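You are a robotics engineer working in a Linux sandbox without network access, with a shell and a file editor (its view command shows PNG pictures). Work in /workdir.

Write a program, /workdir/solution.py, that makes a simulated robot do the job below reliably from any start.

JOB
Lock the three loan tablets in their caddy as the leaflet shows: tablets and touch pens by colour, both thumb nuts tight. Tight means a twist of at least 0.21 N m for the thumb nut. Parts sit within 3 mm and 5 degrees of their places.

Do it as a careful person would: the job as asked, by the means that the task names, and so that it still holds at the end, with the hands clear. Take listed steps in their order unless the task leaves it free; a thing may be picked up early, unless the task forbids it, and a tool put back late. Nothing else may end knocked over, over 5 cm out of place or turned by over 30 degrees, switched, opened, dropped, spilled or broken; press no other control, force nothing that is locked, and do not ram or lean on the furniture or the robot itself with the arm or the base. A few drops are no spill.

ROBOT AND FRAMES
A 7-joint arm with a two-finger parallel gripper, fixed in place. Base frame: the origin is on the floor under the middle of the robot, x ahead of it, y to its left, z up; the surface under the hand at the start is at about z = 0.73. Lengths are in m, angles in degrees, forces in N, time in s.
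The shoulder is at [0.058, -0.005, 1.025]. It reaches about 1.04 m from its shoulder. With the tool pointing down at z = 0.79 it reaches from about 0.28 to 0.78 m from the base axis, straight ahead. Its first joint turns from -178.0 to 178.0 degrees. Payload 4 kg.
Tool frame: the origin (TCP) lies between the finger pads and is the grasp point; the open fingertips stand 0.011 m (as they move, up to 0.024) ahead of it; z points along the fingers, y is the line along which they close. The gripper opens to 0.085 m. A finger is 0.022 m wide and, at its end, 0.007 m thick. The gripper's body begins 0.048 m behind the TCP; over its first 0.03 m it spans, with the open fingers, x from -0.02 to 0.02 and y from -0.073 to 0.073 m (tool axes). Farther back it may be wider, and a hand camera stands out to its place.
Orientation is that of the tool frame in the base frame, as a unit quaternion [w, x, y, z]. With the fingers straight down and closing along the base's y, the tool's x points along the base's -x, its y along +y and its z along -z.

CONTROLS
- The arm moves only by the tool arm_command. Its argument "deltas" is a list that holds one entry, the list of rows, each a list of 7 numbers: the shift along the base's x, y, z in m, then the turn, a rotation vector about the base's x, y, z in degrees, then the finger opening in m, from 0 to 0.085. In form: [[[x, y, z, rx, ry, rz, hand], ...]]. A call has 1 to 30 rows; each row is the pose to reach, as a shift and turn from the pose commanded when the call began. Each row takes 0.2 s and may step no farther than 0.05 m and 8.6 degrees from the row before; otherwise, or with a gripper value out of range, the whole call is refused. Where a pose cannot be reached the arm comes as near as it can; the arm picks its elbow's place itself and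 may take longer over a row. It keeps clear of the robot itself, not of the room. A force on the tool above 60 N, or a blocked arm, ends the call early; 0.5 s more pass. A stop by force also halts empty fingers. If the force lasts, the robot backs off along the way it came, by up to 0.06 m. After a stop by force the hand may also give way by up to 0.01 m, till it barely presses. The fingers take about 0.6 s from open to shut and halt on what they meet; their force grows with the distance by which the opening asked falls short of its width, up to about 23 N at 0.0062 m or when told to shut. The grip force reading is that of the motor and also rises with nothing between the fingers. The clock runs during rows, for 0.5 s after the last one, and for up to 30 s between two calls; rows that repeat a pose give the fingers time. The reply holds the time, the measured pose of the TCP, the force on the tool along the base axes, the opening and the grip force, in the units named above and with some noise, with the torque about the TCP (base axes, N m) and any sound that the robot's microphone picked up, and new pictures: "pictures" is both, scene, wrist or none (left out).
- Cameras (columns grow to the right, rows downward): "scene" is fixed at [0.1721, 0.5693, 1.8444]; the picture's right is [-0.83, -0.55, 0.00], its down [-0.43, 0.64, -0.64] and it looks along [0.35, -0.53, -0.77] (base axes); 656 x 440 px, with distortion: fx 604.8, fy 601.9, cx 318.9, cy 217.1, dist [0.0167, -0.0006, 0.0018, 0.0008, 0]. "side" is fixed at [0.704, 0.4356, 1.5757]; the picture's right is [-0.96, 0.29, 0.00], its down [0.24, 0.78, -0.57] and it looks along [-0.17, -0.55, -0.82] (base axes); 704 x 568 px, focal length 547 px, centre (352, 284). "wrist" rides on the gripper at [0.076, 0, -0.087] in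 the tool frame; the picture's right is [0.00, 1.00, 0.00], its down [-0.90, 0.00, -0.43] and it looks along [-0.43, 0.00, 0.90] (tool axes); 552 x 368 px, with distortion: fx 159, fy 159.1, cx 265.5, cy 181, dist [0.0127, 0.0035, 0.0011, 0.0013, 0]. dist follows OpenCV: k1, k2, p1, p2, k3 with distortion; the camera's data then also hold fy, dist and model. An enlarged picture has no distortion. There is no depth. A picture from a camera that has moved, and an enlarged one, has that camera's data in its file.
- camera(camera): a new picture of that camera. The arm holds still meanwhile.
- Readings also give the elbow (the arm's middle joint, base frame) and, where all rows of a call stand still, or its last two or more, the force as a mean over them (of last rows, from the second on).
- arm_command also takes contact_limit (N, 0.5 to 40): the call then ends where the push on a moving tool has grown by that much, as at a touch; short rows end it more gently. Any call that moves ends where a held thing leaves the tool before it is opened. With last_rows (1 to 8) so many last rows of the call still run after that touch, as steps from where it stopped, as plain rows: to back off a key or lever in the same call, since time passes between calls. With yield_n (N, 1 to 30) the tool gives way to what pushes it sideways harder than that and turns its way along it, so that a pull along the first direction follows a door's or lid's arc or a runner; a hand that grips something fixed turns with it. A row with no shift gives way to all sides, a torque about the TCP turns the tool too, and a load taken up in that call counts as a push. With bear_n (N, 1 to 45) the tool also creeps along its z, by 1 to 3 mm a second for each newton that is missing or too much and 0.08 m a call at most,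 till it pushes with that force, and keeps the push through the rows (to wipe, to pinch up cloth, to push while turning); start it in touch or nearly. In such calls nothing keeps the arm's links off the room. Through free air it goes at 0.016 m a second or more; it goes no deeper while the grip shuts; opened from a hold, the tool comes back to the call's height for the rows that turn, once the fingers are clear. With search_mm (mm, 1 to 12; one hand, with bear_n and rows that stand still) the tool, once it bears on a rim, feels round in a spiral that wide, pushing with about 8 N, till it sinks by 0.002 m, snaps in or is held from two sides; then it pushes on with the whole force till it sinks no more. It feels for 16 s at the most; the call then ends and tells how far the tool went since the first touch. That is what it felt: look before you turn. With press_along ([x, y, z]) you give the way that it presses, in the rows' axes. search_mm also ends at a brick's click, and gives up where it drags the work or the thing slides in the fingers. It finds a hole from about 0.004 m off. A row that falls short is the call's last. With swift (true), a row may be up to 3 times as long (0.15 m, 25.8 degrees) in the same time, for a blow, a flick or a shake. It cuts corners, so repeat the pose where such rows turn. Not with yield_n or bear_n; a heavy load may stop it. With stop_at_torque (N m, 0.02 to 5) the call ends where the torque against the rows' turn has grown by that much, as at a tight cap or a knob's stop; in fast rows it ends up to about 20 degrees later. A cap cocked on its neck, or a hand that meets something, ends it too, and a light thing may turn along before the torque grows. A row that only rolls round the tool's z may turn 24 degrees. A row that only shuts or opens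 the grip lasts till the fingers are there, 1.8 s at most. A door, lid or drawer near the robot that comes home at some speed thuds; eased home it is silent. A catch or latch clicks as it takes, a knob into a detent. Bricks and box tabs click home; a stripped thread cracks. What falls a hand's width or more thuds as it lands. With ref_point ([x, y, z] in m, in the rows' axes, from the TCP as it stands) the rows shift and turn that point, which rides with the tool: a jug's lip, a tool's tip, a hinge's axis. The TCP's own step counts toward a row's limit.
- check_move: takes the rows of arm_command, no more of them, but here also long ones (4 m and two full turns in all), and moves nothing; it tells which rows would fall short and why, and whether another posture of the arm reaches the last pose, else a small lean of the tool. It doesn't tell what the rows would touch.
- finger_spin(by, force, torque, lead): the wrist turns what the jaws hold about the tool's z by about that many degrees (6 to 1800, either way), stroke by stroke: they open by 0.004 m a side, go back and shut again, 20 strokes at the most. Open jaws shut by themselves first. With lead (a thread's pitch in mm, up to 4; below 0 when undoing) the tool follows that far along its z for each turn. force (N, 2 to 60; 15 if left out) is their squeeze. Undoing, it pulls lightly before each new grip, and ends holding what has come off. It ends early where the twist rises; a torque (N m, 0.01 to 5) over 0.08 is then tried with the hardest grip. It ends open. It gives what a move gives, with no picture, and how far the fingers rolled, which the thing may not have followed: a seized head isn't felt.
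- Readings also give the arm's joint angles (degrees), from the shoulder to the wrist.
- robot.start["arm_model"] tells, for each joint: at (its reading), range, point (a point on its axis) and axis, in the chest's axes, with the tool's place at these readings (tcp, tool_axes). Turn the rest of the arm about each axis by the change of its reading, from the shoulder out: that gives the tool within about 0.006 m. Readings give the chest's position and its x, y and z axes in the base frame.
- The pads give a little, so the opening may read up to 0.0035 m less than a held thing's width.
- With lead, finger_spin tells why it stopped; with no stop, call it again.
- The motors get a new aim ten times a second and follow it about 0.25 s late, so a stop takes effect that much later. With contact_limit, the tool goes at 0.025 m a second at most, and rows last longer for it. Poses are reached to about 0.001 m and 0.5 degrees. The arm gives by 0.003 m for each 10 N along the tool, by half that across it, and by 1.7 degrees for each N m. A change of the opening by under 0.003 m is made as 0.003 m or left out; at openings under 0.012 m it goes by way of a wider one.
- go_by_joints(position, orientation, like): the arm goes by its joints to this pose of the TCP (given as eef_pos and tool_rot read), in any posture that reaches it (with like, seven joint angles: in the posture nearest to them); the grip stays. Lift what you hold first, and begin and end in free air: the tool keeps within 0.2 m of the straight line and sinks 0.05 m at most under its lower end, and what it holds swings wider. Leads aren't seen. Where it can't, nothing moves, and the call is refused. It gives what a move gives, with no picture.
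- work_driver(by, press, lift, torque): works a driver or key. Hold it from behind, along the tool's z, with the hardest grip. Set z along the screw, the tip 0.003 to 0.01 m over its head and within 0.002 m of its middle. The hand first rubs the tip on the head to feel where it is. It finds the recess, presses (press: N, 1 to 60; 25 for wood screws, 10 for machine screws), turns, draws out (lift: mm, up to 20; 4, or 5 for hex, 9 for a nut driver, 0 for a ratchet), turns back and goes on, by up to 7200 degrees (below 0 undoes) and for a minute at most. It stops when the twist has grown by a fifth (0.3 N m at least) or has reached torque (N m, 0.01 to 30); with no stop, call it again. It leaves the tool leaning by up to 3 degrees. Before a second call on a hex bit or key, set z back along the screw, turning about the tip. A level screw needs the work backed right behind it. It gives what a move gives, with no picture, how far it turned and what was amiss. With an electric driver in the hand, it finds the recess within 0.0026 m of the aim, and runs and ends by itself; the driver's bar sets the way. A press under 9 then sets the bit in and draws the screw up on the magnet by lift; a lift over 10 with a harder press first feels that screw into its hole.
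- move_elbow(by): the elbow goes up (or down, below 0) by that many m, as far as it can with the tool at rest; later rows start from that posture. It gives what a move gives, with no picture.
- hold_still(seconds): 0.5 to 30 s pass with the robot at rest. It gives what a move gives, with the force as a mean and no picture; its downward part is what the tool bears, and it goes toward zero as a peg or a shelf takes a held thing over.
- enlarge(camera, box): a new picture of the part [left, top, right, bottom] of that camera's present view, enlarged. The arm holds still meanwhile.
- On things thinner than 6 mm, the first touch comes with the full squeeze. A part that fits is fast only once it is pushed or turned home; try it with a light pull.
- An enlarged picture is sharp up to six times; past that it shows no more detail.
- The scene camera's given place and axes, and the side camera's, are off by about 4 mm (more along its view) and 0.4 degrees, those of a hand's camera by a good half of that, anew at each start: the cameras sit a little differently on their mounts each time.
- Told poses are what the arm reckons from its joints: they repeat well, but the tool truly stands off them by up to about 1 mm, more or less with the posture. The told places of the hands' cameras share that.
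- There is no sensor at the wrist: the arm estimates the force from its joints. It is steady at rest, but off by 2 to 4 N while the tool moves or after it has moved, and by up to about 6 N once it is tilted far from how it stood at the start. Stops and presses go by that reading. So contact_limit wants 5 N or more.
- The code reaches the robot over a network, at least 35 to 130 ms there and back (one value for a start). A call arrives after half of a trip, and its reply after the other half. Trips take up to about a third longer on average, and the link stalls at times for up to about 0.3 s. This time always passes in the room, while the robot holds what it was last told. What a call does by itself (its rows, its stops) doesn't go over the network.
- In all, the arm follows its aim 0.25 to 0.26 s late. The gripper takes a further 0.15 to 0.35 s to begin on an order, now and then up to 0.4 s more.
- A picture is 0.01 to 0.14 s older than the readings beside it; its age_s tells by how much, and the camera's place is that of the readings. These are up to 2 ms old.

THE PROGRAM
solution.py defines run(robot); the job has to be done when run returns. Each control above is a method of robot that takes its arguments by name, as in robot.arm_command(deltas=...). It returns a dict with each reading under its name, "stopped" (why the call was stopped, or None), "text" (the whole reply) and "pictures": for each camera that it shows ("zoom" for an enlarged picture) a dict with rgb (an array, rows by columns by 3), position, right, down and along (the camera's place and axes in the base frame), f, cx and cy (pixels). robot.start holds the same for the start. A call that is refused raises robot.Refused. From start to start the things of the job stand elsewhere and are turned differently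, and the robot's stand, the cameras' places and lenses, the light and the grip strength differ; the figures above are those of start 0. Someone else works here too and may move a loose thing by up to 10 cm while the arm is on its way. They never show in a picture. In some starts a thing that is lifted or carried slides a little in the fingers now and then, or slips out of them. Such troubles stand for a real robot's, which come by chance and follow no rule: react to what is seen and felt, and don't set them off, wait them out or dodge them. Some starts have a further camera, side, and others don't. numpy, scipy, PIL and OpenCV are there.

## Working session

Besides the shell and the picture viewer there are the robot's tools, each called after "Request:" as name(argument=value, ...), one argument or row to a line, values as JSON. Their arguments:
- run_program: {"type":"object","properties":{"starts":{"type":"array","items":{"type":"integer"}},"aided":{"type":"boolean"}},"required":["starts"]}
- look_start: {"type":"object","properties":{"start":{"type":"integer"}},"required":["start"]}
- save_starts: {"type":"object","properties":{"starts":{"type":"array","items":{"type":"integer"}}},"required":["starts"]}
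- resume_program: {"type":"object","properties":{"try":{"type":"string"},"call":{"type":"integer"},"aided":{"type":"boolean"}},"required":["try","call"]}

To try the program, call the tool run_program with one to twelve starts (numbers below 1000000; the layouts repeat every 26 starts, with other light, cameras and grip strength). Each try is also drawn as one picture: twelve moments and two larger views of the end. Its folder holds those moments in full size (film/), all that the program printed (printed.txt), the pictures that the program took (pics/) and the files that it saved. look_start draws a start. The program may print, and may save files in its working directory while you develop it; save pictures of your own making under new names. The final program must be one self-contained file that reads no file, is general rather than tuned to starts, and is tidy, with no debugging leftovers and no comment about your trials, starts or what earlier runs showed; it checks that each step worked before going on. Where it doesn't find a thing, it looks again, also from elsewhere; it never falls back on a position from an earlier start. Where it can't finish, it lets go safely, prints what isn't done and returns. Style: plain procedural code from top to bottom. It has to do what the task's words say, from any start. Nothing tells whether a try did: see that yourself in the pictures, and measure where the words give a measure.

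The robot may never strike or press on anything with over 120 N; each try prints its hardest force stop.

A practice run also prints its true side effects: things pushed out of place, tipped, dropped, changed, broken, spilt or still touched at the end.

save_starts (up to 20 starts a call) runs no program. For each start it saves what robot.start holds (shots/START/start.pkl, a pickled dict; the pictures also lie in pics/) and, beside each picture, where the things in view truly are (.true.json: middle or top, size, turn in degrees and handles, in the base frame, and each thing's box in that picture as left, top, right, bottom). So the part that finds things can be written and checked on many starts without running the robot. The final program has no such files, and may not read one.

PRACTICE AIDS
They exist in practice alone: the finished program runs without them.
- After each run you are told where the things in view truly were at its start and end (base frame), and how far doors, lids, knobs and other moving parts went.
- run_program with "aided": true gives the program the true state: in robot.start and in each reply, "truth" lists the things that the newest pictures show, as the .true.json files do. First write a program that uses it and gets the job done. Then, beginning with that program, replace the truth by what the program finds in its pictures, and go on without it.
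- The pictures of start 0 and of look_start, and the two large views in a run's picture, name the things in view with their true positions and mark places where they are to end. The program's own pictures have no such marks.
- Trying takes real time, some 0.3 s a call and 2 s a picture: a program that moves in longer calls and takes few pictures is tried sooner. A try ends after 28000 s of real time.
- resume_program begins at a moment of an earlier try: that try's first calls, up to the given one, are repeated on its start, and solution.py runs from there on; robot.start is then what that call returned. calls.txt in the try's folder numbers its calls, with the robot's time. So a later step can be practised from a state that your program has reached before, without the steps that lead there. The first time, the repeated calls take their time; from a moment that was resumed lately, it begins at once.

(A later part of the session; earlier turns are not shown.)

```bash
cd /workdir && cp -r src src_1435 && cat build.sh && wc -l src/* && cat src/a_head.py src/b_solids.py
```

```text
#!/bin/sh
# build.sh [extra files]: joins src/*.py (and dev files) into solution.py
cd /workdir && cat src/[a-z]_*.py "$@" > solution.py && python3 -m py_compile solution.py && wc -l solution.py
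  152 src/a_head.py
   93 src/b_solids.py
  226 src/c_vision.py
   87 src/d_models.py
  182 src/e_motion.py
  249 src/f_find.py
  230 src/f_stray.py
  348 src/g_steps.py
  217 src/g_tumbled.py
  161 src/h_run.py
 1945 total
"""Locks the three loan tablets in their caddy, in the leaflet's order.

Dividers, tablets, touch pens, sleeves, lock bar, thumb nuts: each part is found with the hand
camera, gripped in a way that keeps the hand clear of its neighbours, lowered into its place by
feel and checked in a picture.  Lengths are in metres, angles in degrees, poses are 4 x 4 matrices.
"""
from contextlib import suppress
from functools import lru_cache
from itertools import chain, product
from types import SimpleNamespace as Record

import cv2
import numpy as np
from numpy.linalg import inv, norm
from scipy.optimize import least_squares
from scipy.spatial.transform import Rotation

# The robot.
SHOULDER = np.array([0.06, 0.0, 1.025])
UPPER_ARM, FOREARM, HAND = 0.4208, 0.3143, 0.3095
FINGERTIP = 0.0232                      # how far the nearly shut fingers end ahead of the TCP
PAD = 0.011                             # half the width of a finger
WIDE = 0.085
# A finger's outline: distance back from its tip, thickness, half width.
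FINGER = np.array([[0.000, 0.007, 0.011], [0.010, 0.008, 0.011], [0.013, 0.013, 0.012],
                   [0.034, 0.015, 0.0135], [0.039, 0.023, 0.0195], [0.050, 0.031, 0.0195],
                   [0.088, 0.061, 0.0195], [0.104, 0.061, 0.0195]])

# The table and the caddy.  The caddy's frame lies in the middle of its slots, on its top face,
# with x along the slots, away from the pen holes.
TABLE = 0.730
BASE_HEIGHT = 0.026
SLOT_DEPTH = 0.020
COLOUR_ROWS = {"pink": 0.04, "teal": 0.0, "yellow": -0.04}
DIVIDER_ROWS = (-0.06, 0.06, -0.02, 0.02)
PEN_HOLES = -0.128
POST_ROWS = (-0.088, 0.088)
POST_SHOULDER, POST_TOP = 0.084, 0.143
PITCH, THREAD = 0.00125, 0.007          # a nut goes down this far in one turn, and in all
TIGHT = 0.28                            # the twist (N m) that a nut is to bear: 0.21 and a margin
CLEAR = TABLE + BASE_HEIGHT + POST_TOP + 0.022      # whatever is above this height passes over everything

# The rack.  Its frame lies on the table under the middle tablet, with y towards the dividers.
RACK_FLOOR, RACK_TOP = 0.004, 0.0273
RACK_NEAR, RACK_LEFT = -0.1165, 0.1565    # its end towards the robot and its side towards the pens
KIT_RADIUS = 0.55                       # what lies farther from the rack belongs to other kits
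DRAW_OUT = 0.035                        # a part that has risen this far is out of its slot
RACK_TABLETS = (0.0325, 0.0, -0.0325)
RACK_DIVIDERS = (0.1457, 0.1187, 0.0917, 0.0647)
RACK_PENS = ((0.025, 0.2045), (0.065, 0.2045), (0.105, 0.2045))

# The parts.  A part's frame lies in the middle of its underside.  Each kind has its size, the turns
# at which it can be gripped, the finger opening to take it with, how deep and how far off its middle
# it may be gripped (best first) and how far it goes down after meeting its slot or post.  As it may have
# slid in the fingers, some slack may be left of that way, and it is tried with some shifts along the pads.
ANY_TURN = tuple(range(0, 360, 15))
DIVIDER = Record(name="divider", size=(0.160, 0.004, 0.085), corner=0.013, turns=(0, 180), opening=0.012,
                 depths=(0.026, 0.021, 0.015, 0.009), offsets=(0, -0.006, -0.012, -0.018), leans=(0, -7, 7, -14, 14, -18, 18),
                 entry=SLOT_DEPTH, slack=0.003, shifts=(0, 0, 0, 0.002, -0.002), leeway=0.066)
TABLET = Record(name="tablet", size=(0.213, 0.007, 0.138), corner=0.008, turns=(0, 180), opening=0.016,
                depths=(0.030, 0.024, 0.018, 0.012), offsets=(0,), leans=(0, -7, 7, -14, 14),
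                entry=SLOT_DEPTH, slack=0.003, shifts=DIVIDER.shifts, leeway=0.024)
PEN = Record(name="touch pen", size=(0.009, 0.009, 0.110), turns=ANY_TURN, opening=0.017,
             depths=(0.028, 0.020, 0.014, 0.010), offsets=(0, -0.004), leans=(0,), entry=SLOT_DEPTH, slack=0.015,
             shifts=(0, 0.002, -0.002, 0.004, -0.004, 0.006, -0.006, 0.008, -0.008))
SLEEVE = Record(name="sleeve", size=(0.018, 0.018, 0.036), turns=ANY_TURN, opening=0.028,
                depths=(0.022, 0.015, 0.010), offsets=(0, -0.004, -0.008), leans=(0,), entry=0.059, slack=0.018,
                shifts=(0, 0.002, -0.002))
BAR = Record(name="lock bar", size=(0.204, 0.024, 0.012), turns=(0, 180), opening=0.034,
             depths=(0.0095,), offsets=(0, -0.01, 0.01, -0.02, 0.02, -0.03, 0.03), leans=(0, -4, 4, -8, 8),
             entry=0.023, slack=0.003, shifts=(0,))
NUT = Record(name="thumb nut", size=(0.030, 0.030, 0.014), turns=ANY_TURN, opening=0.040,
             depths=(0.0115,), offsets=(0,), leans=(0,), entry=0.011, slack=0.0015, shifts=(0,))
PLATES = (DIVIDER, TABLET)
PEN_TIP = 0.0135                        # the length of a pen's dark cone
NUT_HUB, NUT_WHEEL = 0.004, 0.009       # the height of the hub under a nut's wheel, and that of the wheel's middle

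# Weights on the logarithms of red, green and blue whose sum is higher inside an edge than outside it.
# Those of the colours add up to nought, so that shadows make no edge.
TONES = {"dark": (-0.33, -0.34, -0.33), "light": (0.33, 0.34, 0.33), "pink": (0.5, -1.0, 0.5),
         "teal": (-1.0, 0.6, 0.4), "yellow": (0.3, 0.7, -1.0), "red": (1.0, -0.7, -0.3),
         "wood": (1.0, 0.0, -1.0), "grey": (-1.0, 0.0, 1.0),
         "pale": (-0.8, 0.2, 1.2)}

# What the program knows about the robot and the room; run() fills it.
world = Record()


class Setback(Exception):
    """A step did not work out; the message says what was seen or felt."""


class DeadEnd(Setback):
    """A part was not found anywhere, or no way to get at it."""


# ------------------------------------------------------------------------------------------- poses

def pose(x=0.0, y=0.0, z=0.0, yaw=0.0, pitch=0.0, roll=0.0):
    angles = np.radians([yaw, pitch, roll])
    (sy, sp, sr), (cy, cp, cr) = np.sin(angles).tolist(), np.cos(angles).tolist()
    return np.array([[cy * cp, cy * sp * sr - sy * cr, cy * sp * cr + sy * sr, x],
                     [sy * cp, sy * sp * sr + cy * cr, sy * sp * cr - cy * sr, y],
                     [-sp, cp * sr, cp * cr, z],
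                     [0, 0, 0, 1]])


def apply(frame, points):
    return np.asarray(points) @ frame[:3, :3].T + frame[:3, 3]


def shifted(frame, shift):
    moved = frame.copy()
    moved[:3, 3] += shift
    return moved


def raised(frame, height):
    return shifted(frame, [0, 0, height])


def wrap(angle):
    return (angle + 180) % 360 - 180


def heading(frame):
    """The turn of a frame about the vertical; for the tool, the side on which its camera is."""
    side = frame[:2, 1] * np.sign(frame[2, 2])
    return np.degrees(np.arctan2(-side[0], side[1]))


def upright(frame):
    return frame[2, 2] > np.cos(np.radians(4))


def bearing(point):
    return np.degrees(np.arctan2(point[1] - SHOULDER[1], point[0] - SHOULDER[0]))


def radius(point):
    return norm(point[:2] - SHOULDER[:2])


def direction(angle):
    return np.array([np.cos(np.radians(angle)), np.sin(np.radians(angle)), 0.0])


def tool_down(yaw, tilt=0.0, lean=0.0):
    """The tool pointing down, tilted to point towards its camera's side and leaned across its jaws."""
    return pose(yaw=yaw, roll=lean) @ pose(pitch=-tilt, roll=180)


# ------------------------------------------------------------------------------------------ solids
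# A solid is (frame, low corners, high corners): one or more boxes in one frame.

def gripper_boxes(opening, with_camera=True):
    """The gripper and the wrist in the tool's frame, the fingers cut into slices."""
    tip = FINGERTIP - 1.7 * opening ** 2
    boxes = [(-0.02, -0.043, -0.08, 0.02, 0.043, -0.062), (-0.038, -0.045, -0.2, 0.038, 0.045, -0.08),
             (-0.052, -0.02, -0.2, -0.038, 0.02, -0.08), (-0.046, -0.046, -0.35, 0.046, 0.046, -0.2)]
    if with_camera:
        boxes.append((0.03, -0.03, -0.13, 0.1, 0.03, -0.075))
    for back in np.arange(0, FINGER[-1, 0], 0.004):
        thickness, half = (np.interp(back, FINGER[:, 0], FINGER[:, column]) for column in (1, 2))
        inner = opening / 2 * np.interp(back, (0.05, 0.09), (1, 0.3))
        boxes += [(-half, inner, tip - back - 0.004, half, inner + thickness, tip - back),
                  (-half, -inner - thickness, tip - back - 0.004, half, -inner, tip - back)]
    return np.array(boxes)[:, :3], np.array(boxes)[:, 3:]


@lru_cache
def gripper_points(opening):
    """Points on the front faces of the gripper's boxes, and in lines along the long ones."""
    points = []
    for low, high in zip(*gripper_boxes(opening)):
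        xs, ys, zs = (np.linspace(end, start, int((end - start) / 0.008 + 1.9)) for start, end in zip(low, high))
        points += [*product(xs, ys, zs[:1]), *product(xs[[0, -1]], ys[[0, len(ys) // 2, -1]], zs[1:-1])]
    return np.array(points)


def block(frame, size):
    return frame, np.array(size) * [-0.5, -0.5, 0], np.array(size) * [0.5, 0.5, 1]


def corners(frame, size):
    return apply(frame, np.array(list(product((-0.5, 0.5), (-0.5, 0.5), (0, 1)))) * size)


def middle_of(kind, frame):
    return apply(frame, (0, 0, kind.size[2] / 2))


def furniture():
    """The rack, the pen holder, the shelf behind them and the two leaning leaflets."""
    if world.rack is None:
        return []
    return [(world.rack, [RACK_NEAR, -0.05, 0], [-RACK_NEAR, RACK_LEFT, RACK_TOP]),
            (world.rack, [0.005, 0.19, 0], [0.125, 0.22, 0.03]),
            (world.rack, [0.175, -1, 0], [0.45, 0.09, 0.08]),
            (world.rack @ pose(0.18, 0, 0.08, pitch=25), [0, -1, 0], [0.15, 0.045, 0.36]),
            (world.rack @ pose(pitch=25), [0, 0.285, 0], [0.2, 0.7, 0.36])]


def caddy(base):
    """The base with its posts."""
    solids = [block(base @ pose(-0.014, 0, -BASE_HEIGHT), (0.264, 0.208, BASE_HEIGHT))]
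    for row in POST_ROWS:
        solids += [block(base @ pose(0, row), (0.015, 0.015, POST_SHOULDER)), block(base @ pose(0, row), (0.008, 0.008, POST_TOP))]
    return solids


def place_of(part):
    return world.base @ part.seat if part.seated else part.pose


def surroundings(but=None):
    """Everything known to stand in the room, except one part."""
    known = [part for part in world.parts if part is not but and part is not world.held and place_of(part) is not None]
    return furniture() + ([] if world.base is None else caddy(world.base)) + [block(place_of(part), part.kind.size) for part in known]


def blockers(view, but=None):
    """Everything that may hide something from the hand camera."""
    held = [] if world.held is None else [block(view.tool @ inv(world.hold), world.held.kind.size)]
    return [*surroundings(but), *held, (view.tool, *gripper_boxes(world.gap, with_camera=False))]


def clearance(points, solids):
    """The least distance from the points to the solids."""
    least = np.inf
    for frame, low, high in solids:
        local = frame[:3, :3].T @ (points - frame[:3, 3]).T
        outside = np.maximum(np.maximum(np.array(low)[:, None] - local, local - np.array(high)[:, None]), 0)
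        least = min(least, (outside * outside).sum(0).min())
    return np.sqrt(least)


def ground(point):
    """The height of what is under a point: the rack, the caddy's base or the table."""
    for solid, height in ((furniture()[0], RACK_TOP), (caddy(world.base)[0], BASE_HEIGHT)):
        if clearance(np.array([[*point[:2], world.table + 0.01]]), [solid]) == 0:
            return world.table + height
    return world.table
```

```bash
cd /workdir && sh build.sh dev.py && python3 -c "import ast;ast.parse(open('solution.py').read())" && wc -l solution.py
```

```text
2076 solution.py
2076 solution.py
```

Request:
run_program(
  starts=[284,285,286,287,288,289,290,291,292,293,294,295],
  aided=false,
)

```text
start 284: the program ran to its end; ended at 2014 s after 748 calls; force stops 0; side effects: none; picture: runs/074_start284/film.png
truly, at the start (base frame, m): caddy base middle [0.592, -0.098, 0.815], turned -105.0 degrees; loan tablet middle [0.605, 0.183, 0.803], turned -90.0 degrees; loan tablet middle [0.605, 0.215, 0.803], turned -90.0 degrees; loan tablet middle [0.605, 0.248, 0.803], turned -90.0 degrees; divider middle [0.605, 0.28, 0.776], turned -90.0 degrees; divider middle [0.605, 0.307, 0.776], turned -90.0 degrees; divider middle [0.605, 0.334, 0.776], turned -90.0 degrees; divider middle [0.605, 0.361, 0.776], turned -90.0 degrees; touch pen middle [0.63, 0.42, 0.789], turned -90.0 degrees; touch pen middle [0.67, 0.42, 0.789], turned -90.0 degrees; touch pen middle [0.71, 0.42, 0.789], turned -90.0 degrees; lock bar middle [0.747, 0.168, 0.736], turned 95.0 degrees; spacer sleeve middle [0.423, 0.33, 0.748], turned -36.0 degrees; spacer sleeve middle [0.577, 0.389, 0.748], turned 28.0 degrees; thumb nut middle [0.442, 0.121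, 0.737], turned 90.0 degrees; thumb nut middle [0.507, 0.075, 0.737], turned -85.0 degrees
truly, at the end (base frame, m): caddy base middle [0.592, -0.095, 0.815], turned -106.0 degrees; loan tablet middle [0.604, -0.099, 0.805], turned -106.0 degrees; loan tablet middle [0.593, -0.137, 0.805], turned -106.0 degrees; loan tablet middle [0.616, -0.06, 0.805], turned -106.0 degrees; divider middle [0.611, -0.079, 0.778], turned -106.0 degrees; divider middle [0.599, -0.118, 0.778], turned -106.0 degrees; divider middle [0.622, -0.041, 0.778], turned -106.0 degrees; divider middle [0.588, -0.157, 0.778], turned -106.0 degrees; touch pen middle [0.471, -0.102, 0.791], turned -138.0 degrees; touch pen middle [0.494, -0.024, 0.791], turned -136.0 degrees; touch pen middle [0.482, -0.063, 0.791], turned -139.0 degrees; lock bar middle [0.606, -0.099, 0.882], turned 73.0 degrees; spacer sleeve middle [0.63, -0.015, 0.858], turned -83.0 degrees; spacer sleeve middle [0.581, -0.183, 0.858], turned -80.0 degrees; thumb nut middle [0.581, -0.183, 0.895], turned 62.0 degrees; thumb nut middle [0.63, -0.014, 0.895], turned 38.0 degrees
thumb nut: the post is no longer where it was
thumb nut: the arm was stopped on its way (stopped in row 13: the held thing left the tool; the commanded pose is now the measured one)
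Done: the tablets are locked in their caddy.

start 285: the program ran to its end; ended at 1614 s after 602 calls; force stops 0; side effects: none; picture: runs/074_start285/film.png
truly, at the start (base frame, m): caddy base middle [0.647, -0.187, 0.815], turned -90.0 degrees; loan tablet middle [0.655, 0.083, 0.803], turned -90.0 degrees; loan tablet middle [0.655, 0.115, 0.803], turned -90.0 degrees; loan tablet middle [0.655, 0.148, 0.803], turned -90.0 degrees; divider middle [0.655, 0.18, 0.776], turned -90.0 degrees; divider middle [0.655, 0.207, 0.776], turned -90.0 degrees; divider middle [0.655, 0.234, 0.776], turned -90.0 degrees; divider middle [0.655, 0.261, 0.776], turned -90.0 degrees; touch pen middle [0.68, 0.32, 0.789], turned -90.0 degrees; touch pen middle [0.72, 0.32, 0.789], turned -90.0 degrees; touch pen middle [0.76, 0.32, 0.789], turned -90.0 degrees; lock bar middle [0.41, -0.054, 0.736], turned 80.0 degrees; spacer sleeve middle [0.72, 0.006, 0.748], turned -81.0 degrees; spacer sleeve middle [0.813, 0.165, 0.748], turned -37.0 degrees; thumb nut middle [0.555, 0.018, 0.737], turned 5.0 degrees; thumb nut middle [0.58, -0.046, 0.737], turned 98.0 degrees
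truly, at the end (base frame, m): caddy base middle [0.647, -0.187, 0.815], turned -90.0 degrees; loan tablet middle [0.661, -0.187, 0.805], turned -90.0 degrees; loan tablet middle [0.661, -0.227, 0.805], turned -90.0 degrees; loan tablet middle [0.662, -0.147, 0.805], turned -90.0 degrees; divider middle [0.661, -0.167, 0.778], turned -90.0 degrees; divider middle [0.661, -0.207, 0.778], turned -90.0 degrees; divider middle [0.661, -0.127, 0.778], turned -90.0 degrees; divider middle [0.661, -0.247, 0.778], turned -90.0 degrees; touch pen middle [0.534, -0.227, 0.791], turned -120.0 degrees; touch pen middle [0.533, -0.147, 0.791], turned -135.0 degrees; touch pen middle [0.534, -0.187, 0.791], turned -120.0 degrees; lock bar middle [0.662, -0.187, 0.882], turned -90.0 degrees; spacer sleeve middle [0.661, -0.099, 0.858], turned -96.0 degrees; spacer sleeve middle [0.661, -0.274, 0.858], turned -66.0 degrees; thumb nut middle [0.661, -0.099, 0.895], turned -7.0 degrees; thumb nut middle [0.661, -0.275, 0.895], turned 21.0 degrees
Done: the tablets are locked in their caddy.

start 286: the program ran to its end; ended at 1930 s after 705 calls; force stops 0; side effects: none; picture: runs/074_start286/film.png
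truly, at the start (base frame, m): caddy base middle [0.627, -0.327, 0.815], turned -90.0 degrees; loan tablet middle [0.605, -0.017, 0.803], turned -90.0 degrees; loan tablet middle [0.605, 0.015, 0.803], turned -90.0 degrees; loan tablet middle [0.605, 0.048, 0.803], turned -90.0 degrees; divider middle [0.605, 0.08, 0.776], turned -90.0 degrees; divider middle [0.605, 0.107, 0.776], turned -90.0 degrees; divider middle [0.605, 0.134, 0.776], turned -90.0 degrees; divider middle [0.605, 0.161, 0.776], turned -90.0 degrees; touch pen middle [0.63, 0.22, 0.789], turned -90.0 degrees; touch pen middle [0.67, 0.22, 0.789], turned -90.0 degrees; touch pen middle [0.71, 0.22, 0.789], turned -90.0 degrees; lock bar middle [0.652, -0.162, 0.736], turned 9.0 degrees; spacer sleeve middle [0.744, 0.222, 0.748], turned 137.0 degrees; spacer sleeve middle [0.739, 0.18, 0.748], turned -32.0 degrees; thumb nut middle [0.429, -0.193, 0.737], turned 105.0 degrees; thumb nut middle [0.445, -0.104, 0.737], turned -85.0 degrees
truly, at the end (base frame, m): caddy base middle [0.627, -0.328, 0.815], turned -90.0 degrees; loan tablet middle [0.642, -0.328, 0.805], turned -90.0 degrees; loan tablet middle [0.642, -0.367, 0.805], turned -90.0 degrees; loan tablet middle [0.641, -0.287, 0.805], turned -90.0 degrees; divider middle [0.642, -0.307, 0.778], turned -90.0 degrees; divider middle [0.641, -0.347, 0.778], turned -90.0 degrees; divider middle [0.641, -0.267, 0.778], turned -90.0 degrees; divider middle [0.641, -0.387, 0.778], turned -90.0 degrees; touch pen middle [0.514, -0.368, 0.791], turned -105.0 degrees; touch pen middle [0.514, -0.288, 0.791], turned -120.0 degrees; touch pen middle [0.514, -0.328, 0.791], turned -102.0 degrees; lock bar middle [0.641, -0.327, 0.882], turned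 -90.0 degrees; spacer sleeve middle [0.641, -0.24, 0.858], turned -73.0 degrees; spacer sleeve middle [0.642, -0.415, 0.858], turned -105.0 degrees; thumb nut middle [0.641, -0.24, 0.895], turned 114.0 degrees; thumb nut middle [0.642, -0.416, 0.895], turned -55.0 degrees
pink tablet: the arm fell short of its pose
pink tablet: it has left the fingers
thumb nut: it did not come up flat between the fingers (stopped in row 10: the held thing left the tool; the commanded pose is now the measured one)
Done: the tablets are locked in their caddy.

start 287: the program ran to its end; ended at 1735 s after 648 calls; force stops 0; side effects: none; picture: runs/074_start287/film.png
truly, at the start (base frame, m): caddy base middle [0.621, -0.505, 0.815], turned -97.0 degrees; loan tablet middle [0.605, -0.217, 0.803], turned -90.0 degrees; loan tablet middle [0.605, -0.185, 0.803], turned -90.0 degrees; loan tablet middle [0.605, -0.152, 0.803], turned -90.0 degrees; divider middle [0.605, -0.12, 0.776], turned -90.0 degrees; divider middle [0.605, -0.093, 0.776], turned -90.0 degrees; divider middle [0.605, -0.066, 0.776], turned -90.0 degrees; divider middle [0.605, -0.039, 0.776], turned -90.0 degrees; touch pen middle [0.63, 0.02, 0.789], turned -90.0 degrees; touch pen middle [0.67, 0.02, 0.789], turned -90.0 degrees; touch pen middle [0.71, 0.02, 0.789], turned -90.0 degrees; lock bar middle [0.6, -0.359, 0.736], turned 0.0 degrees; spacer sleeve middle [0.755, -0.121, 0.748], turned -16.0 degrees; spacer sleeve middle [0.397, -0.068, 0.748], turned 136.0 degrees; thumb nut middle [0.339, -0.388, 0.737], turned -131.0 degrees; thumb nut middle [0.519, -0.293, 0.737], turned -78.0 degrees
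truly, at the end (base frame, m): caddy base middle [0.62, -0.505, 0.815], turned -97.0 degrees; loan tablet middle [0.634, -0.507, 0.805], turned -97.0 degrees; loan tablet middle [0.629, -0.547, 0.805], turned -97.0 degrees; loan tablet middle [0.639, -0.468, 0.805], turned -97.0 degrees; divider middle [0.637, -0.487, 0.778], turned -97.0 degrees; divider middle [0.631, -0.527, 0.778], turned -97.0 degrees; divider middle [0.641, -0.448, 0.778], turned -97.0 degrees; divider middle [0.627, -0.566, 0.778], turned -97.0 degrees; touch pen middle [0.503, -0.531, 0.791], turned -97.0 degrees; touch pen middle [0.512, -0.452, 0.791], turned -112.0 degrees; touch pen middle [0.508, -0.491, 0.791], turned -97.0 degrees; lock bar middle [0.634, -0.508, 0.882], turned -97.0 degrees; spacer sleeve middle [0.645, -0.42, 0.858], turned -37.0 degrees; spacer sleeve middle [0.623, -0.595, 0.858], turned 11.0 degrees; thumb nut middle [0.623, -0.594, 0.895], turned -43.0 degrees; thumb nut middle [0.645, -0.42, 0.895], turned -75.0 degrees
Done: the tablets are locked in their caddy.

start 288: the program ran to its end; ended at 1744 s after 633 calls; force stops 0; side effects: none; picture: runs/074_start288/film.png
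truly, at the start (base frame, m): caddy base middle [0.606, -0.114, 0.815], turned -88.0 degrees; loan tablet middle [0.605, 0.183, 0.803], turned -90.0 degrees; loan tablet middle [0.605, 0.215, 0.803], turned -90.0 degrees; loan tablet middle [0.605, 0.248, 0.803], turned -90.0 degrees; divider middle [0.605, 0.28, 0.776], turned -90.0 degrees; divider middle [0.605, 0.307, 0.776], turned -90.0 degrees; divider middle [0.605, 0.334, 0.776], turned -90.0 degrees; divider middle [0.605, 0.361, 0.776], turned -90.0 degrees; touch pen middle [0.63, 0.42, 0.789], turned -90.0 degrees; touch pen middle [0.67, 0.42, 0.789], turned -90.0 degrees; touch pen middle [0.71, 0.42, 0.789], turned -90.0 degrees; lock bar middle [0.659, 0.066, 0.736], turned 172.0 degrees; spacer sleeve middle [0.565, 0.413, 0.748], turned -84.0 degrees; spacer sleeve middle [0.463, 0.388, 0.748], turned 166.0 degrees; thumb nut middle [0.302, 0.068, 0.737], turned 4.0 degrees; thumb nut middle [0.433, 0.052, 0.737], turned -160.0 degrees
truly, at the end (base frame, m): caddy base middle [0.607, -0.114, 0.815], turned -88.0 degrees; loan tablet middle [0.621, -0.113, 0.805], turned -88.0 degrees; loan tablet middle [0.622, -0.154, 0.805], turned -88.0 degrees; loan tablet middle [0.619, -0.073, 0.805], turned -88.0 degrees; divider middle [0.62, -0.094, 0.778], turned -88.0 degrees; divider middle [0.621, -0.133, 0.778], turned -88.0 degrees; divider middle [0.618, -0.053, 0.778], turned -88.0 degrees; divider middle [0.622, -0.173, 0.778], turned -88.0 degrees; touch pen middle [0.494, -0.157, 0.791], turned -118.0 degrees; touch pen middle [0.491, -0.078, 0.791], turned -133.0 degrees; touch pen middle [0.493, -0.118, 0.791], turned -118.0 degrees; lock bar middle [0.621, -0.113, 0.882], turned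 92.0 degrees; spacer sleeve middle [0.624, -0.202, 0.858], turned -142.0 degrees; spacer sleeve middle [0.617, -0.025, 0.858], turned 121.0 degrees; thumb nut middle [0.617, -0.025, 0.895], turned -6.0 degrees; thumb nut middle [0.624, -0.201, 0.895], turned 178.0 degrees
Done: the tablets are locked in their caddy.

start 289: the program ran to its end; ended at 1785 s after 633 calls; force stops 0; side effects: none; picture: runs/074_start289/film.png
truly, at the start (base frame, m): caddy base middle [0.608, -0.114, 0.815], turned 82.0 degrees; loan tablet middle [0.605, 0.183, 0.803], turned -90.0 degrees; loan tablet middle [0.605, 0.215, 0.803], turned -90.0 degrees; loan tablet middle [0.605, 0.248, 0.803], turned -90.0 degrees; divider middle [0.605, 0.28, 0.776], turned -90.0 degrees; divider middle [0.605, 0.307, 0.776], turned -90.0 degrees; divider middle [0.605, 0.334, 0.776], turned -90.0 degrees; divider middle [0.605, 0.361, 0.776], turned -90.0 degrees; touch pen middle [0.63, 0.42, 0.789], turned -90.0 degrees; touch pen middle [0.67, 0.42, 0.789], turned -90.0 degrees; touch pen middle [0.71, 0.42, 0.789], turned -90.0 degrees; lock bar middle [0.459, 0.058, 0.736], turned -177.0 degrees; spacer sleeve middle [0.441, 0.296, 0.748], turned -86.0 degrees; spacer sleeve middle [0.745, 0.31, 0.748], turned -104.0 degrees; thumb nut middle [0.317, 0.07, 0.737], turned -70.0 degrees; thumb nut middle [0.588, 0.131, 0.737], turned 43.0 degrees
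truly, at the end (base frame, m): caddy base middle [0.609, -0.114, 0.815], turned 82.0 degrees; loan tablet middle [0.595, -0.112, 0.805], turned 82.0 degrees; loan tablet middle [0.601, -0.073, 0.805], turned 82.0 degrees; loan tablet middle [0.59, -0.152, 0.805], turned 82.0 degrees; divider middle [0.592, -0.132, 0.778], turned -98.0 degrees; divider middle [0.598, -0.092, 0.778], turned -98.0 degrees; divider middle [0.586, -0.171, 0.778], turned -98.0 degrees; divider middle [0.603, -0.052, 0.778], turned -98.0 degrees; touch pen middle [0.727, -0.091, 0.791], turned 67.0 degrees; touch pen middle [0.715, -0.17, 0.791], turned -131.0 degrees; touch pen middle [0.722, -0.13, 0.791], turned -128.0 degrees; lock bar middle [0.595, -0.113, 0.882], turned 82.0 degrees; spacer sleeve middle [0.583, -0.2, 0.858], turned -154.0 degrees; spacer sleeve middle [0.607, -0.025, 0.858], turned -113.0 degrees; thumb nut middle [0.583, -0.199, 0.895], turned -97.0 degrees; thumb nut middle [0.607, -0.025, 0.895], turned -17.0 degrees
Done: the tablets are locked in their caddy.

start 290: the program ran to its end; ended at 1647 s after 604 calls; force stops 0; side effects: none; picture: runs/074_start290/film.png
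truly, at the start (base frame, m): caddy base middle [0.62, -0.118, 0.815], turned -88.0 degrees; loan tablet middle [0.605, 0.183, 0.803], turned -90.0 degrees; loan tablet middle [0.605, 0.215, 0.803], turned -90.0 degrees; loan tablet middle [0.605, 0.248, 0.803], turned -90.0 degrees; divider middle [0.605, 0.28, 0.776], turned -90.0 degrees; divider middle [0.605, 0.307, 0.776], turned -90.0 degrees; divider middle [0.605, 0.334, 0.776], turned -90.0 degrees; divider middle [0.605, 0.361, 0.776], turned -90.0 degrees; touch pen middle [0.63, 0.42, 0.789], turned -90.0 degrees; touch pen middle [0.67, 0.42, 0.789], turned -90.0 degrees; touch pen middle [0.71, 0.42, 0.789], turned -90.0 degrees; lock bar middle [0.612, 0.034, 0.736], turned 2.0 degrees; spacer sleeve middle [0.502, 0.077, 0.748], turned 164.0 degrees; spacer sleeve middle [0.55, 0.087, 0.748], turned 37.0 degrees; thumb nut middle [0.45, 0.079, 0.737], turned -114.0 degrees; thumb nut middle [0.437, 0.026, 0.737], turned 175.0 degrees
truly, at the end (base frame, m): caddy base middle [0.62, -0.118, 0.815], turned -89.0 degrees; loan tablet middle [0.634, -0.118, 0.805], turned -89.0 degrees; loan tablet middle [0.634, -0.158, 0.805], turned -89.0 degrees; loan tablet middle [0.633, -0.078, 0.805], turned -89.0 degrees; divider middle [0.633, -0.098, 0.778], turned -89.0 degrees; divider middle [0.634, -0.138, 0.778], turned -89.0 degrees; divider middle [0.632, -0.058, 0.778], turned -89.0 degrees; divider middle [0.635, -0.178, 0.778], turned -89.0 degrees; touch pen middle [0.507, -0.161, 0.791], turned -119.0 degrees; touch pen middle [0.504, -0.08, 0.791], turned -134.0 degrees; touch pen middle [0.506, -0.12, 0.791], turned -119.0 degrees; lock bar middle [0.633, -0.117, 0.882], turned -89.0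 degrees; spacer sleeve middle [0.631, -0.03, 0.858], turned 157.0 degrees; spacer sleeve middle [0.636, -0.206, 0.858], turned 8.0 degrees; thumb nut middle [0.636, -0.206, 0.895], turned -139.0 degrees; thumb nut middle [0.631, -0.03, 0.895], turned -177.0 degrees
Done: the tablets are locked in their caddy.

start 291: the program ran to its end; ended at 1677 s after 603 calls; force stops 0; side effects: none; picture: runs/074_start291/film.png
truly, at the start (base frame, m): caddy base middle [0.67, -0.181, 0.815], turned -96.0 degrees; loan tablet middle [0.655, 0.133, 0.803], turned -90.0 degrees; loan tablet middle [0.655, 0.165, 0.803], turned -90.0 degrees; loan tablet middle [0.655, 0.198, 0.803], turned -90.0 degrees; divider middle [0.655, 0.23, 0.776], turned -90.0 degrees; divider middle [0.655, 0.257, 0.776], turned -90.0 degrees; divider middle [0.655, 0.284, 0.776], turned -90.0 degrees; divider middle [0.655, 0.311, 0.776], turned -90.0 degrees; touch pen middle [0.68, 0.37, 0.789], turned -90.0 degrees; touch pen middle [0.72, 0.37, 0.789], turned -90.0 degrees; touch pen middle [0.76, 0.37, 0.789], turned -90.0 degrees; lock bar middle [0.634, -0.015, 0.736], turned 6.0 degrees; spacer sleeve middle [0.419, 0.176, 0.748], turned 153.0 degrees; spacer sleeve middle [0.469, 0.157, 0.748], turned 76.0 degrees; thumb nut middle [0.542, 0.07, 0.737], turned -138.0 degrees; thumb nut middle [0.616, 0.091, 0.737], turned -73.0 degrees
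truly, at the end (base frame, m): caddy base middle [0.671, -0.181, 0.815], turned -96.0 degrees; loan tablet middle [0.685, -0.182, 0.805], turned -96.0 degrees; loan tablet middle [0.682, -0.221, 0.805], turned -96.0 degrees; loan tablet middle [0.689, -0.142, 0.805], turned -96.0 degrees; divider middle [0.687, -0.162, 0.778], turned -96.0 degrees; divider middle [0.683, -0.202, 0.778], turned -96.0 degrees; divider middle [0.691, -0.122, 0.778], turned -96.0 degrees; divider middle [0.679, -0.241, 0.778], turned -96.0 degrees; touch pen middle [0.554, -0.209, 0.791], turned -125.0 degrees; touch pen middle [0.562, -0.129, 0.791], turned -141.0 degrees; touch pen middle [0.558, -0.169, 0.791], turned -126.0 degrees; lock bar middle [0.685, -0.182, 0.882], turned -96.0 degrees; spacer sleeve middle [0.694, -0.094, 0.858], turned 116.0 degrees; spacer sleeve middle [0.676, -0.269, 0.858], turned 44.0 degrees; thumb nut middle [0.694, -0.094, 0.895], turned -151.0 degrees; thumb nut middle [0.677, -0.27, 0.895], turned -167.0 degrees
Done: the tablets are locked in their caddy.

start 292: the program ran to its end; ended at 1780 s after 678 calls; force stops 0; side effects: none; picture: runs/074_start292/film.png
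truly, at the start (base frame, m): caddy base middle [0.565, -0.172, 0.815], turned -92.0 degrees; loan tablet middle [0.605, 0.133, 0.803], turned -90.0 degrees; loan tablet middle [0.605, 0.165, 0.803], turned -90.0 degrees; loan tablet middle [0.605, 0.198, 0.803], turned -90.0 degrees; divider middle [0.605, 0.23, 0.776], turned -90.0 degrees; divider middle [0.605, 0.257, 0.776], turned -90.0 degrees; divider middle [0.605, 0.284, 0.776], turned -90.0 degrees; divider middle [0.605, 0.311, 0.776], turned -90.0 degrees; touch pen middle [0.63, 0.37, 0.789], turned -90.0 degrees; touch pen middle [0.67, 0.37, 0.789], turned -90.0 degrees; touch pen middle [0.71, 0.37, 0.789], turned -90.0 degrees; lock bar middle [0.654, 0.028, 0.736], turned -20.0 degrees; spacer sleeve middle [0.743, 0.212, 0.748], turned 162.0 degrees; spacer sleeve middle [0.377, 0.19, 0.748], turned -103.0 degrees; thumb nut middle [0.418, 0.105, 0.737], turned -11.0 degrees; thumb nut middle [0.467, -0.011, 0.737], turned -33.0 degrees
truly, at the end (base frame, m): caddy base middle [0.565, -0.172, 0.815], turned -92.0 degrees; loan tablet middle [0.579, -0.172, 0.805], turned -92.0 degrees; loan tablet middle [0.578, -0.212, 0.805], turned -92.0 degrees; loan tablet middle [0.58, -0.132, 0.805], turned -92.0 degrees; divider middle [0.58, -0.152, 0.778], turned -92.0 degrees; divider middle [0.579, -0.193, 0.778], turned -92.0 degrees; divider middle [0.581, -0.112, 0.778], turned -92.0 degrees; divider middle [0.577, -0.232, 0.778], turned -92.0 degrees; touch pen middle [0.451, -0.208, 0.791], turned -122.0 degrees; touch pen middle [0.453, -0.128, 0.791], turned -139.0 degrees; touch pen middle [0.452, -0.168, 0.791], turned -122.0 degrees; lock bar middle [0.58, -0.173, 0.882], turned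 -92.0 degrees; spacer sleeve middle [0.576, -0.26, 0.858], turned 126.0 degrees; spacer sleeve middle [0.583, -0.084, 0.858], turned -135.0 degrees; thumb nut middle [0.577, -0.261, 0.895], turned -33.0 degrees; thumb nut middle [0.582, -0.085, 0.895], turned -26.0 degrees
yellow tablet: it did not come up flat between the fingers (stopped in row 12: the held thing left the tool; the commanded pose is now the measured one)
thumb nut: it is no longer where it was
Done: the tablets are locked in their caddy.

start 293: the program ran to its end; ended at 1704 s after 642 calls; force stops 0; side effects: none; picture: runs/074_start293/film.png
truly, at the start (base frame, m): caddy base middle [0.706, 0.265, 0.815], turned -36.0 degrees; loan tablet middle [0.511, 0.486, 0.803], turned -45.0 degrees; loan tablet middle [0.488, 0.509, 0.803], turned -45.0 degrees; loan tablet middle [0.465, 0.532, 0.803], turned -45.0 degrees; divider middle [0.442, 0.555, 0.776], turned -45.0 degrees; divider middle [0.423, 0.574, 0.776], turned -45.0 degrees; divider middle [0.404, 0.593, 0.776], turned -45.0 degrees; divider middle [0.385, 0.612, 0.776], turned -45.0 degrees; touch pen middle [0.361, 0.672, 0.789], turned -45.0 degrees; touch pen middle [0.389, 0.7, 0.789], turned -45.0 degrees; touch pen middle [0.417, 0.728, 0.789], turned -45.0 degrees; lock bar middle [0.616, 0.415, 0.736], turned 38.0 degrees; spacer sleeve middle [0.377, 0.435, 0.748], turned -61.0 degrees; spacer sleeve middle [0.413, 0.388, 0.748], turned 16.0 degrees; thumb nut middle [0.535, 0.167, 0.737], turned -76.0 degrees; thumb nut middle [0.461, 0.319, 0.737], turned -165.0 degrees
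truly, at the end (base frame, m): caddy base middle [0.707, 0.266, 0.815], turned -36.0 degrees; loan tablet middle [0.715, 0.277, 0.805], turned -36.0 degrees; loan tablet middle [0.747, 0.253, 0.805], turned -36.0 degrees; loan tablet middle [0.682, 0.3, 0.805], turned -36.0 degrees; divider middle [0.699, 0.288, 0.778], turned -36.0 degrees; divider middle [0.731, 0.265, 0.778], turned -36.0 degrees; divider middle [0.666, 0.312, 0.778], turned -36.0 degrees; divider middle [0.764, 0.242, 0.778], turned -36.0 degrees; touch pen middle [0.672, 0.15, 0.791], turned -51.0 degrees; touch pen middle [0.607, 0.197, 0.791], turned -66.0 degrees; touch pen middle [0.64, 0.174, 0.791], turned -66.0 degrees; lock bar middle [0.715, 0.277, 0.882], turned -36.0 degrees; spacer sleeve middle [0.786, 0.225, 0.858], turned -84.0 degrees; spacer sleeve middle [0.644, 0.329, 0.858], turned -3.0 degrees; thumb nut middle [0.786, 0.225, 0.895], turned -33.0 degrees; thumb nut middle [0.644, 0.329, 0.895], turned 172.0 degrees
Done: the tablets are locked in their caddy.

start 294: the program ran to its end; ended at 2100 s after 755 calls; force stops 0; side effects: none; picture: runs/074_start294/film.png
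truly, at the start (base frame, m): caddy base middle [0.649, -0.213, 0.815], turned -86.0 degrees; loan tablet middle [0.655, 0.083, 0.803], turned -90.0 degrees; loan tablet middle [0.655, 0.115, 0.803], turned -90.0 degrees; loan tablet middle [0.655, 0.148, 0.803], turned -90.0 degrees; divider middle [0.655, 0.18, 0.776], turned -90.0 degrees; divider middle [0.655, 0.207, 0.776], turned -90.0 degrees; divider middle [0.655, 0.234, 0.776], turned -90.0 degrees; divider middle [0.655, 0.261, 0.776], turned -90.0 degrees; touch pen middle [0.68, 0.32, 0.789], turned -90.0 degrees; touch pen middle [0.72, 0.32, 0.789], turned -90.0 degrees; touch pen middle [0.76, 0.32, 0.789], turned -90.0 degrees; lock bar middle [0.627, -0.049, 0.736], turned -6.0 degrees; spacer sleeve middle [0.452, 0.151, 0.748], turned -150.0 degrees; spacer sleeve middle [0.549, 0.311, 0.748], turned -166.0 degrees; thumb nut middle [0.538, 0.037, 0.737], turned 14.0 degrees; thumb nut middle [0.59, 0.031, 0.737], turned -87.0 degrees
truly, at the end (base frame, m): caddy base middle [0.648, -0.214, 0.815], turned -86.0 degrees; loan tablet middle [0.661, -0.213, 0.805], turned -86.0 degrees; loan tablet middle [0.665, -0.253, 0.805], turned -86.0 degrees; loan tablet middle [0.658, -0.173, 0.805], turned -86.0 degrees; divider middle [0.66, -0.193, 0.778], turned -86.0 degrees; divider middle [0.663, -0.233, 0.778], turned -86.0 degrees; divider middle [0.658, -0.153, 0.778], turned -86.0 degrees; divider middle [0.665, -0.273, 0.778], turned -86.0 degrees; touch pen middle [0.537, -0.262, 0.791], turned -116.0 degrees; touch pen middle [0.532, -0.182, 0.791], turned -132.0 degrees; touch pen middle [0.534, -0.221, 0.791], turned -118.0 degrees; lock bar middle [0.661, -0.213, 0.882], turned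 -86.0 degrees; spacer sleeve middle [0.656, -0.125, 0.858], turned -170.0 degrees; spacer sleeve middle [0.667, -0.301, 0.858], turned -4.0 degrees; thumb nut middle [0.668, -0.301, 0.895], turned -51.0 degrees; thumb nut middle [0.656, -0.125, 0.895], turned -149.0 degrees
sleeve: the arm was stopped on its way (stopped in row 8: the held thing left the tool; the commanded pose is now the measured one)
Done: the tablets are locked in their caddy.

start 295: the program ran to its end; ended at 1787 s after 657 calls; force stops 0; side effects: none; picture: runs/074_start295/film.png
truly, at the start (base frame, m): caddy base middle [0.649, -0.155, 0.815], turned -92.0 degrees; loan tablet middle [0.655, 0.133, 0.803], turned -90.0 degrees; loan tablet middle [0.655, 0.165, 0.803], turned -90.0 degrees; loan tablet middle [0.655, 0.198, 0.803], turned -90.0 degrees; divider middle [0.655, 0.23, 0.776], turned -90.0 degrees; divider middle [0.655, 0.257, 0.776], turned -90.0 degrees; divider middle [0.655, 0.284, 0.776], turned -90.0 degrees; divider middle [0.655, 0.311, 0.776], turned -90.0 degrees; touch pen middle [0.68, 0.37, 0.789], turned -90.0 degrees; touch pen middle [0.72, 0.37, 0.789], turned -90.0 degrees; touch pen middle [0.76, 0.37, 0.789], turned -90.0 degrees; lock bar middle [0.632, 0.019, 0.736], turned 0.0 degrees; spacer sleeve middle [0.609, 0.338, 0.748], turned 140.0 degrees; spacer sleeve middle [0.457, 0.168, 0.748], turned -69.0 degrees; thumb nut middle [0.465, -0.013, 0.737], turned 20.0 degrees; thumb nut middle [0.516, 0.071, 0.737], turned -84.0 degrees
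truly, at the end (base frame, m): caddy base middle [0.65, -0.155, 0.815], turned -92.0 degrees; loan tablet middle [0.664, -0.155, 0.805], turned -92.0 degrees; loan tablet middle [0.662, -0.196, 0.805], turned -92.0 degrees; loan tablet middle [0.665, -0.115, 0.805], turned -92.0 degrees; divider middle [0.664, -0.136, 0.778], turned -92.0 degrees; divider middle [0.663, -0.175, 0.778], turned -92.0 degrees; divider middle [0.665, -0.095, 0.778], turned -92.0 degrees; divider middle [0.661, -0.215, 0.778], turned -92.0 degrees; touch pen middle [0.535, -0.19, 0.791], turned -127.0 degrees; touch pen middle [0.538, -0.111, 0.791], turned -137.0 degrees; touch pen middle [0.536, -0.151, 0.791], turned -122.0 degrees; lock bar middle [0.664, -0.155, 0.882], turned -92.0 degrees; spacer sleeve middle [0.661, -0.243, 0.858], turned 32.0 degrees; spacer sleeve middle [0.667, -0.067, 0.858], turned -104.0 degrees; thumb nut middle [0.661, -0.243, 0.895], turned 7.0 degrees; thumb nut middle [0.667, -0.068, 0.895], turned -93.0 degrees
Done: the tablets are locked in their caddy.
```

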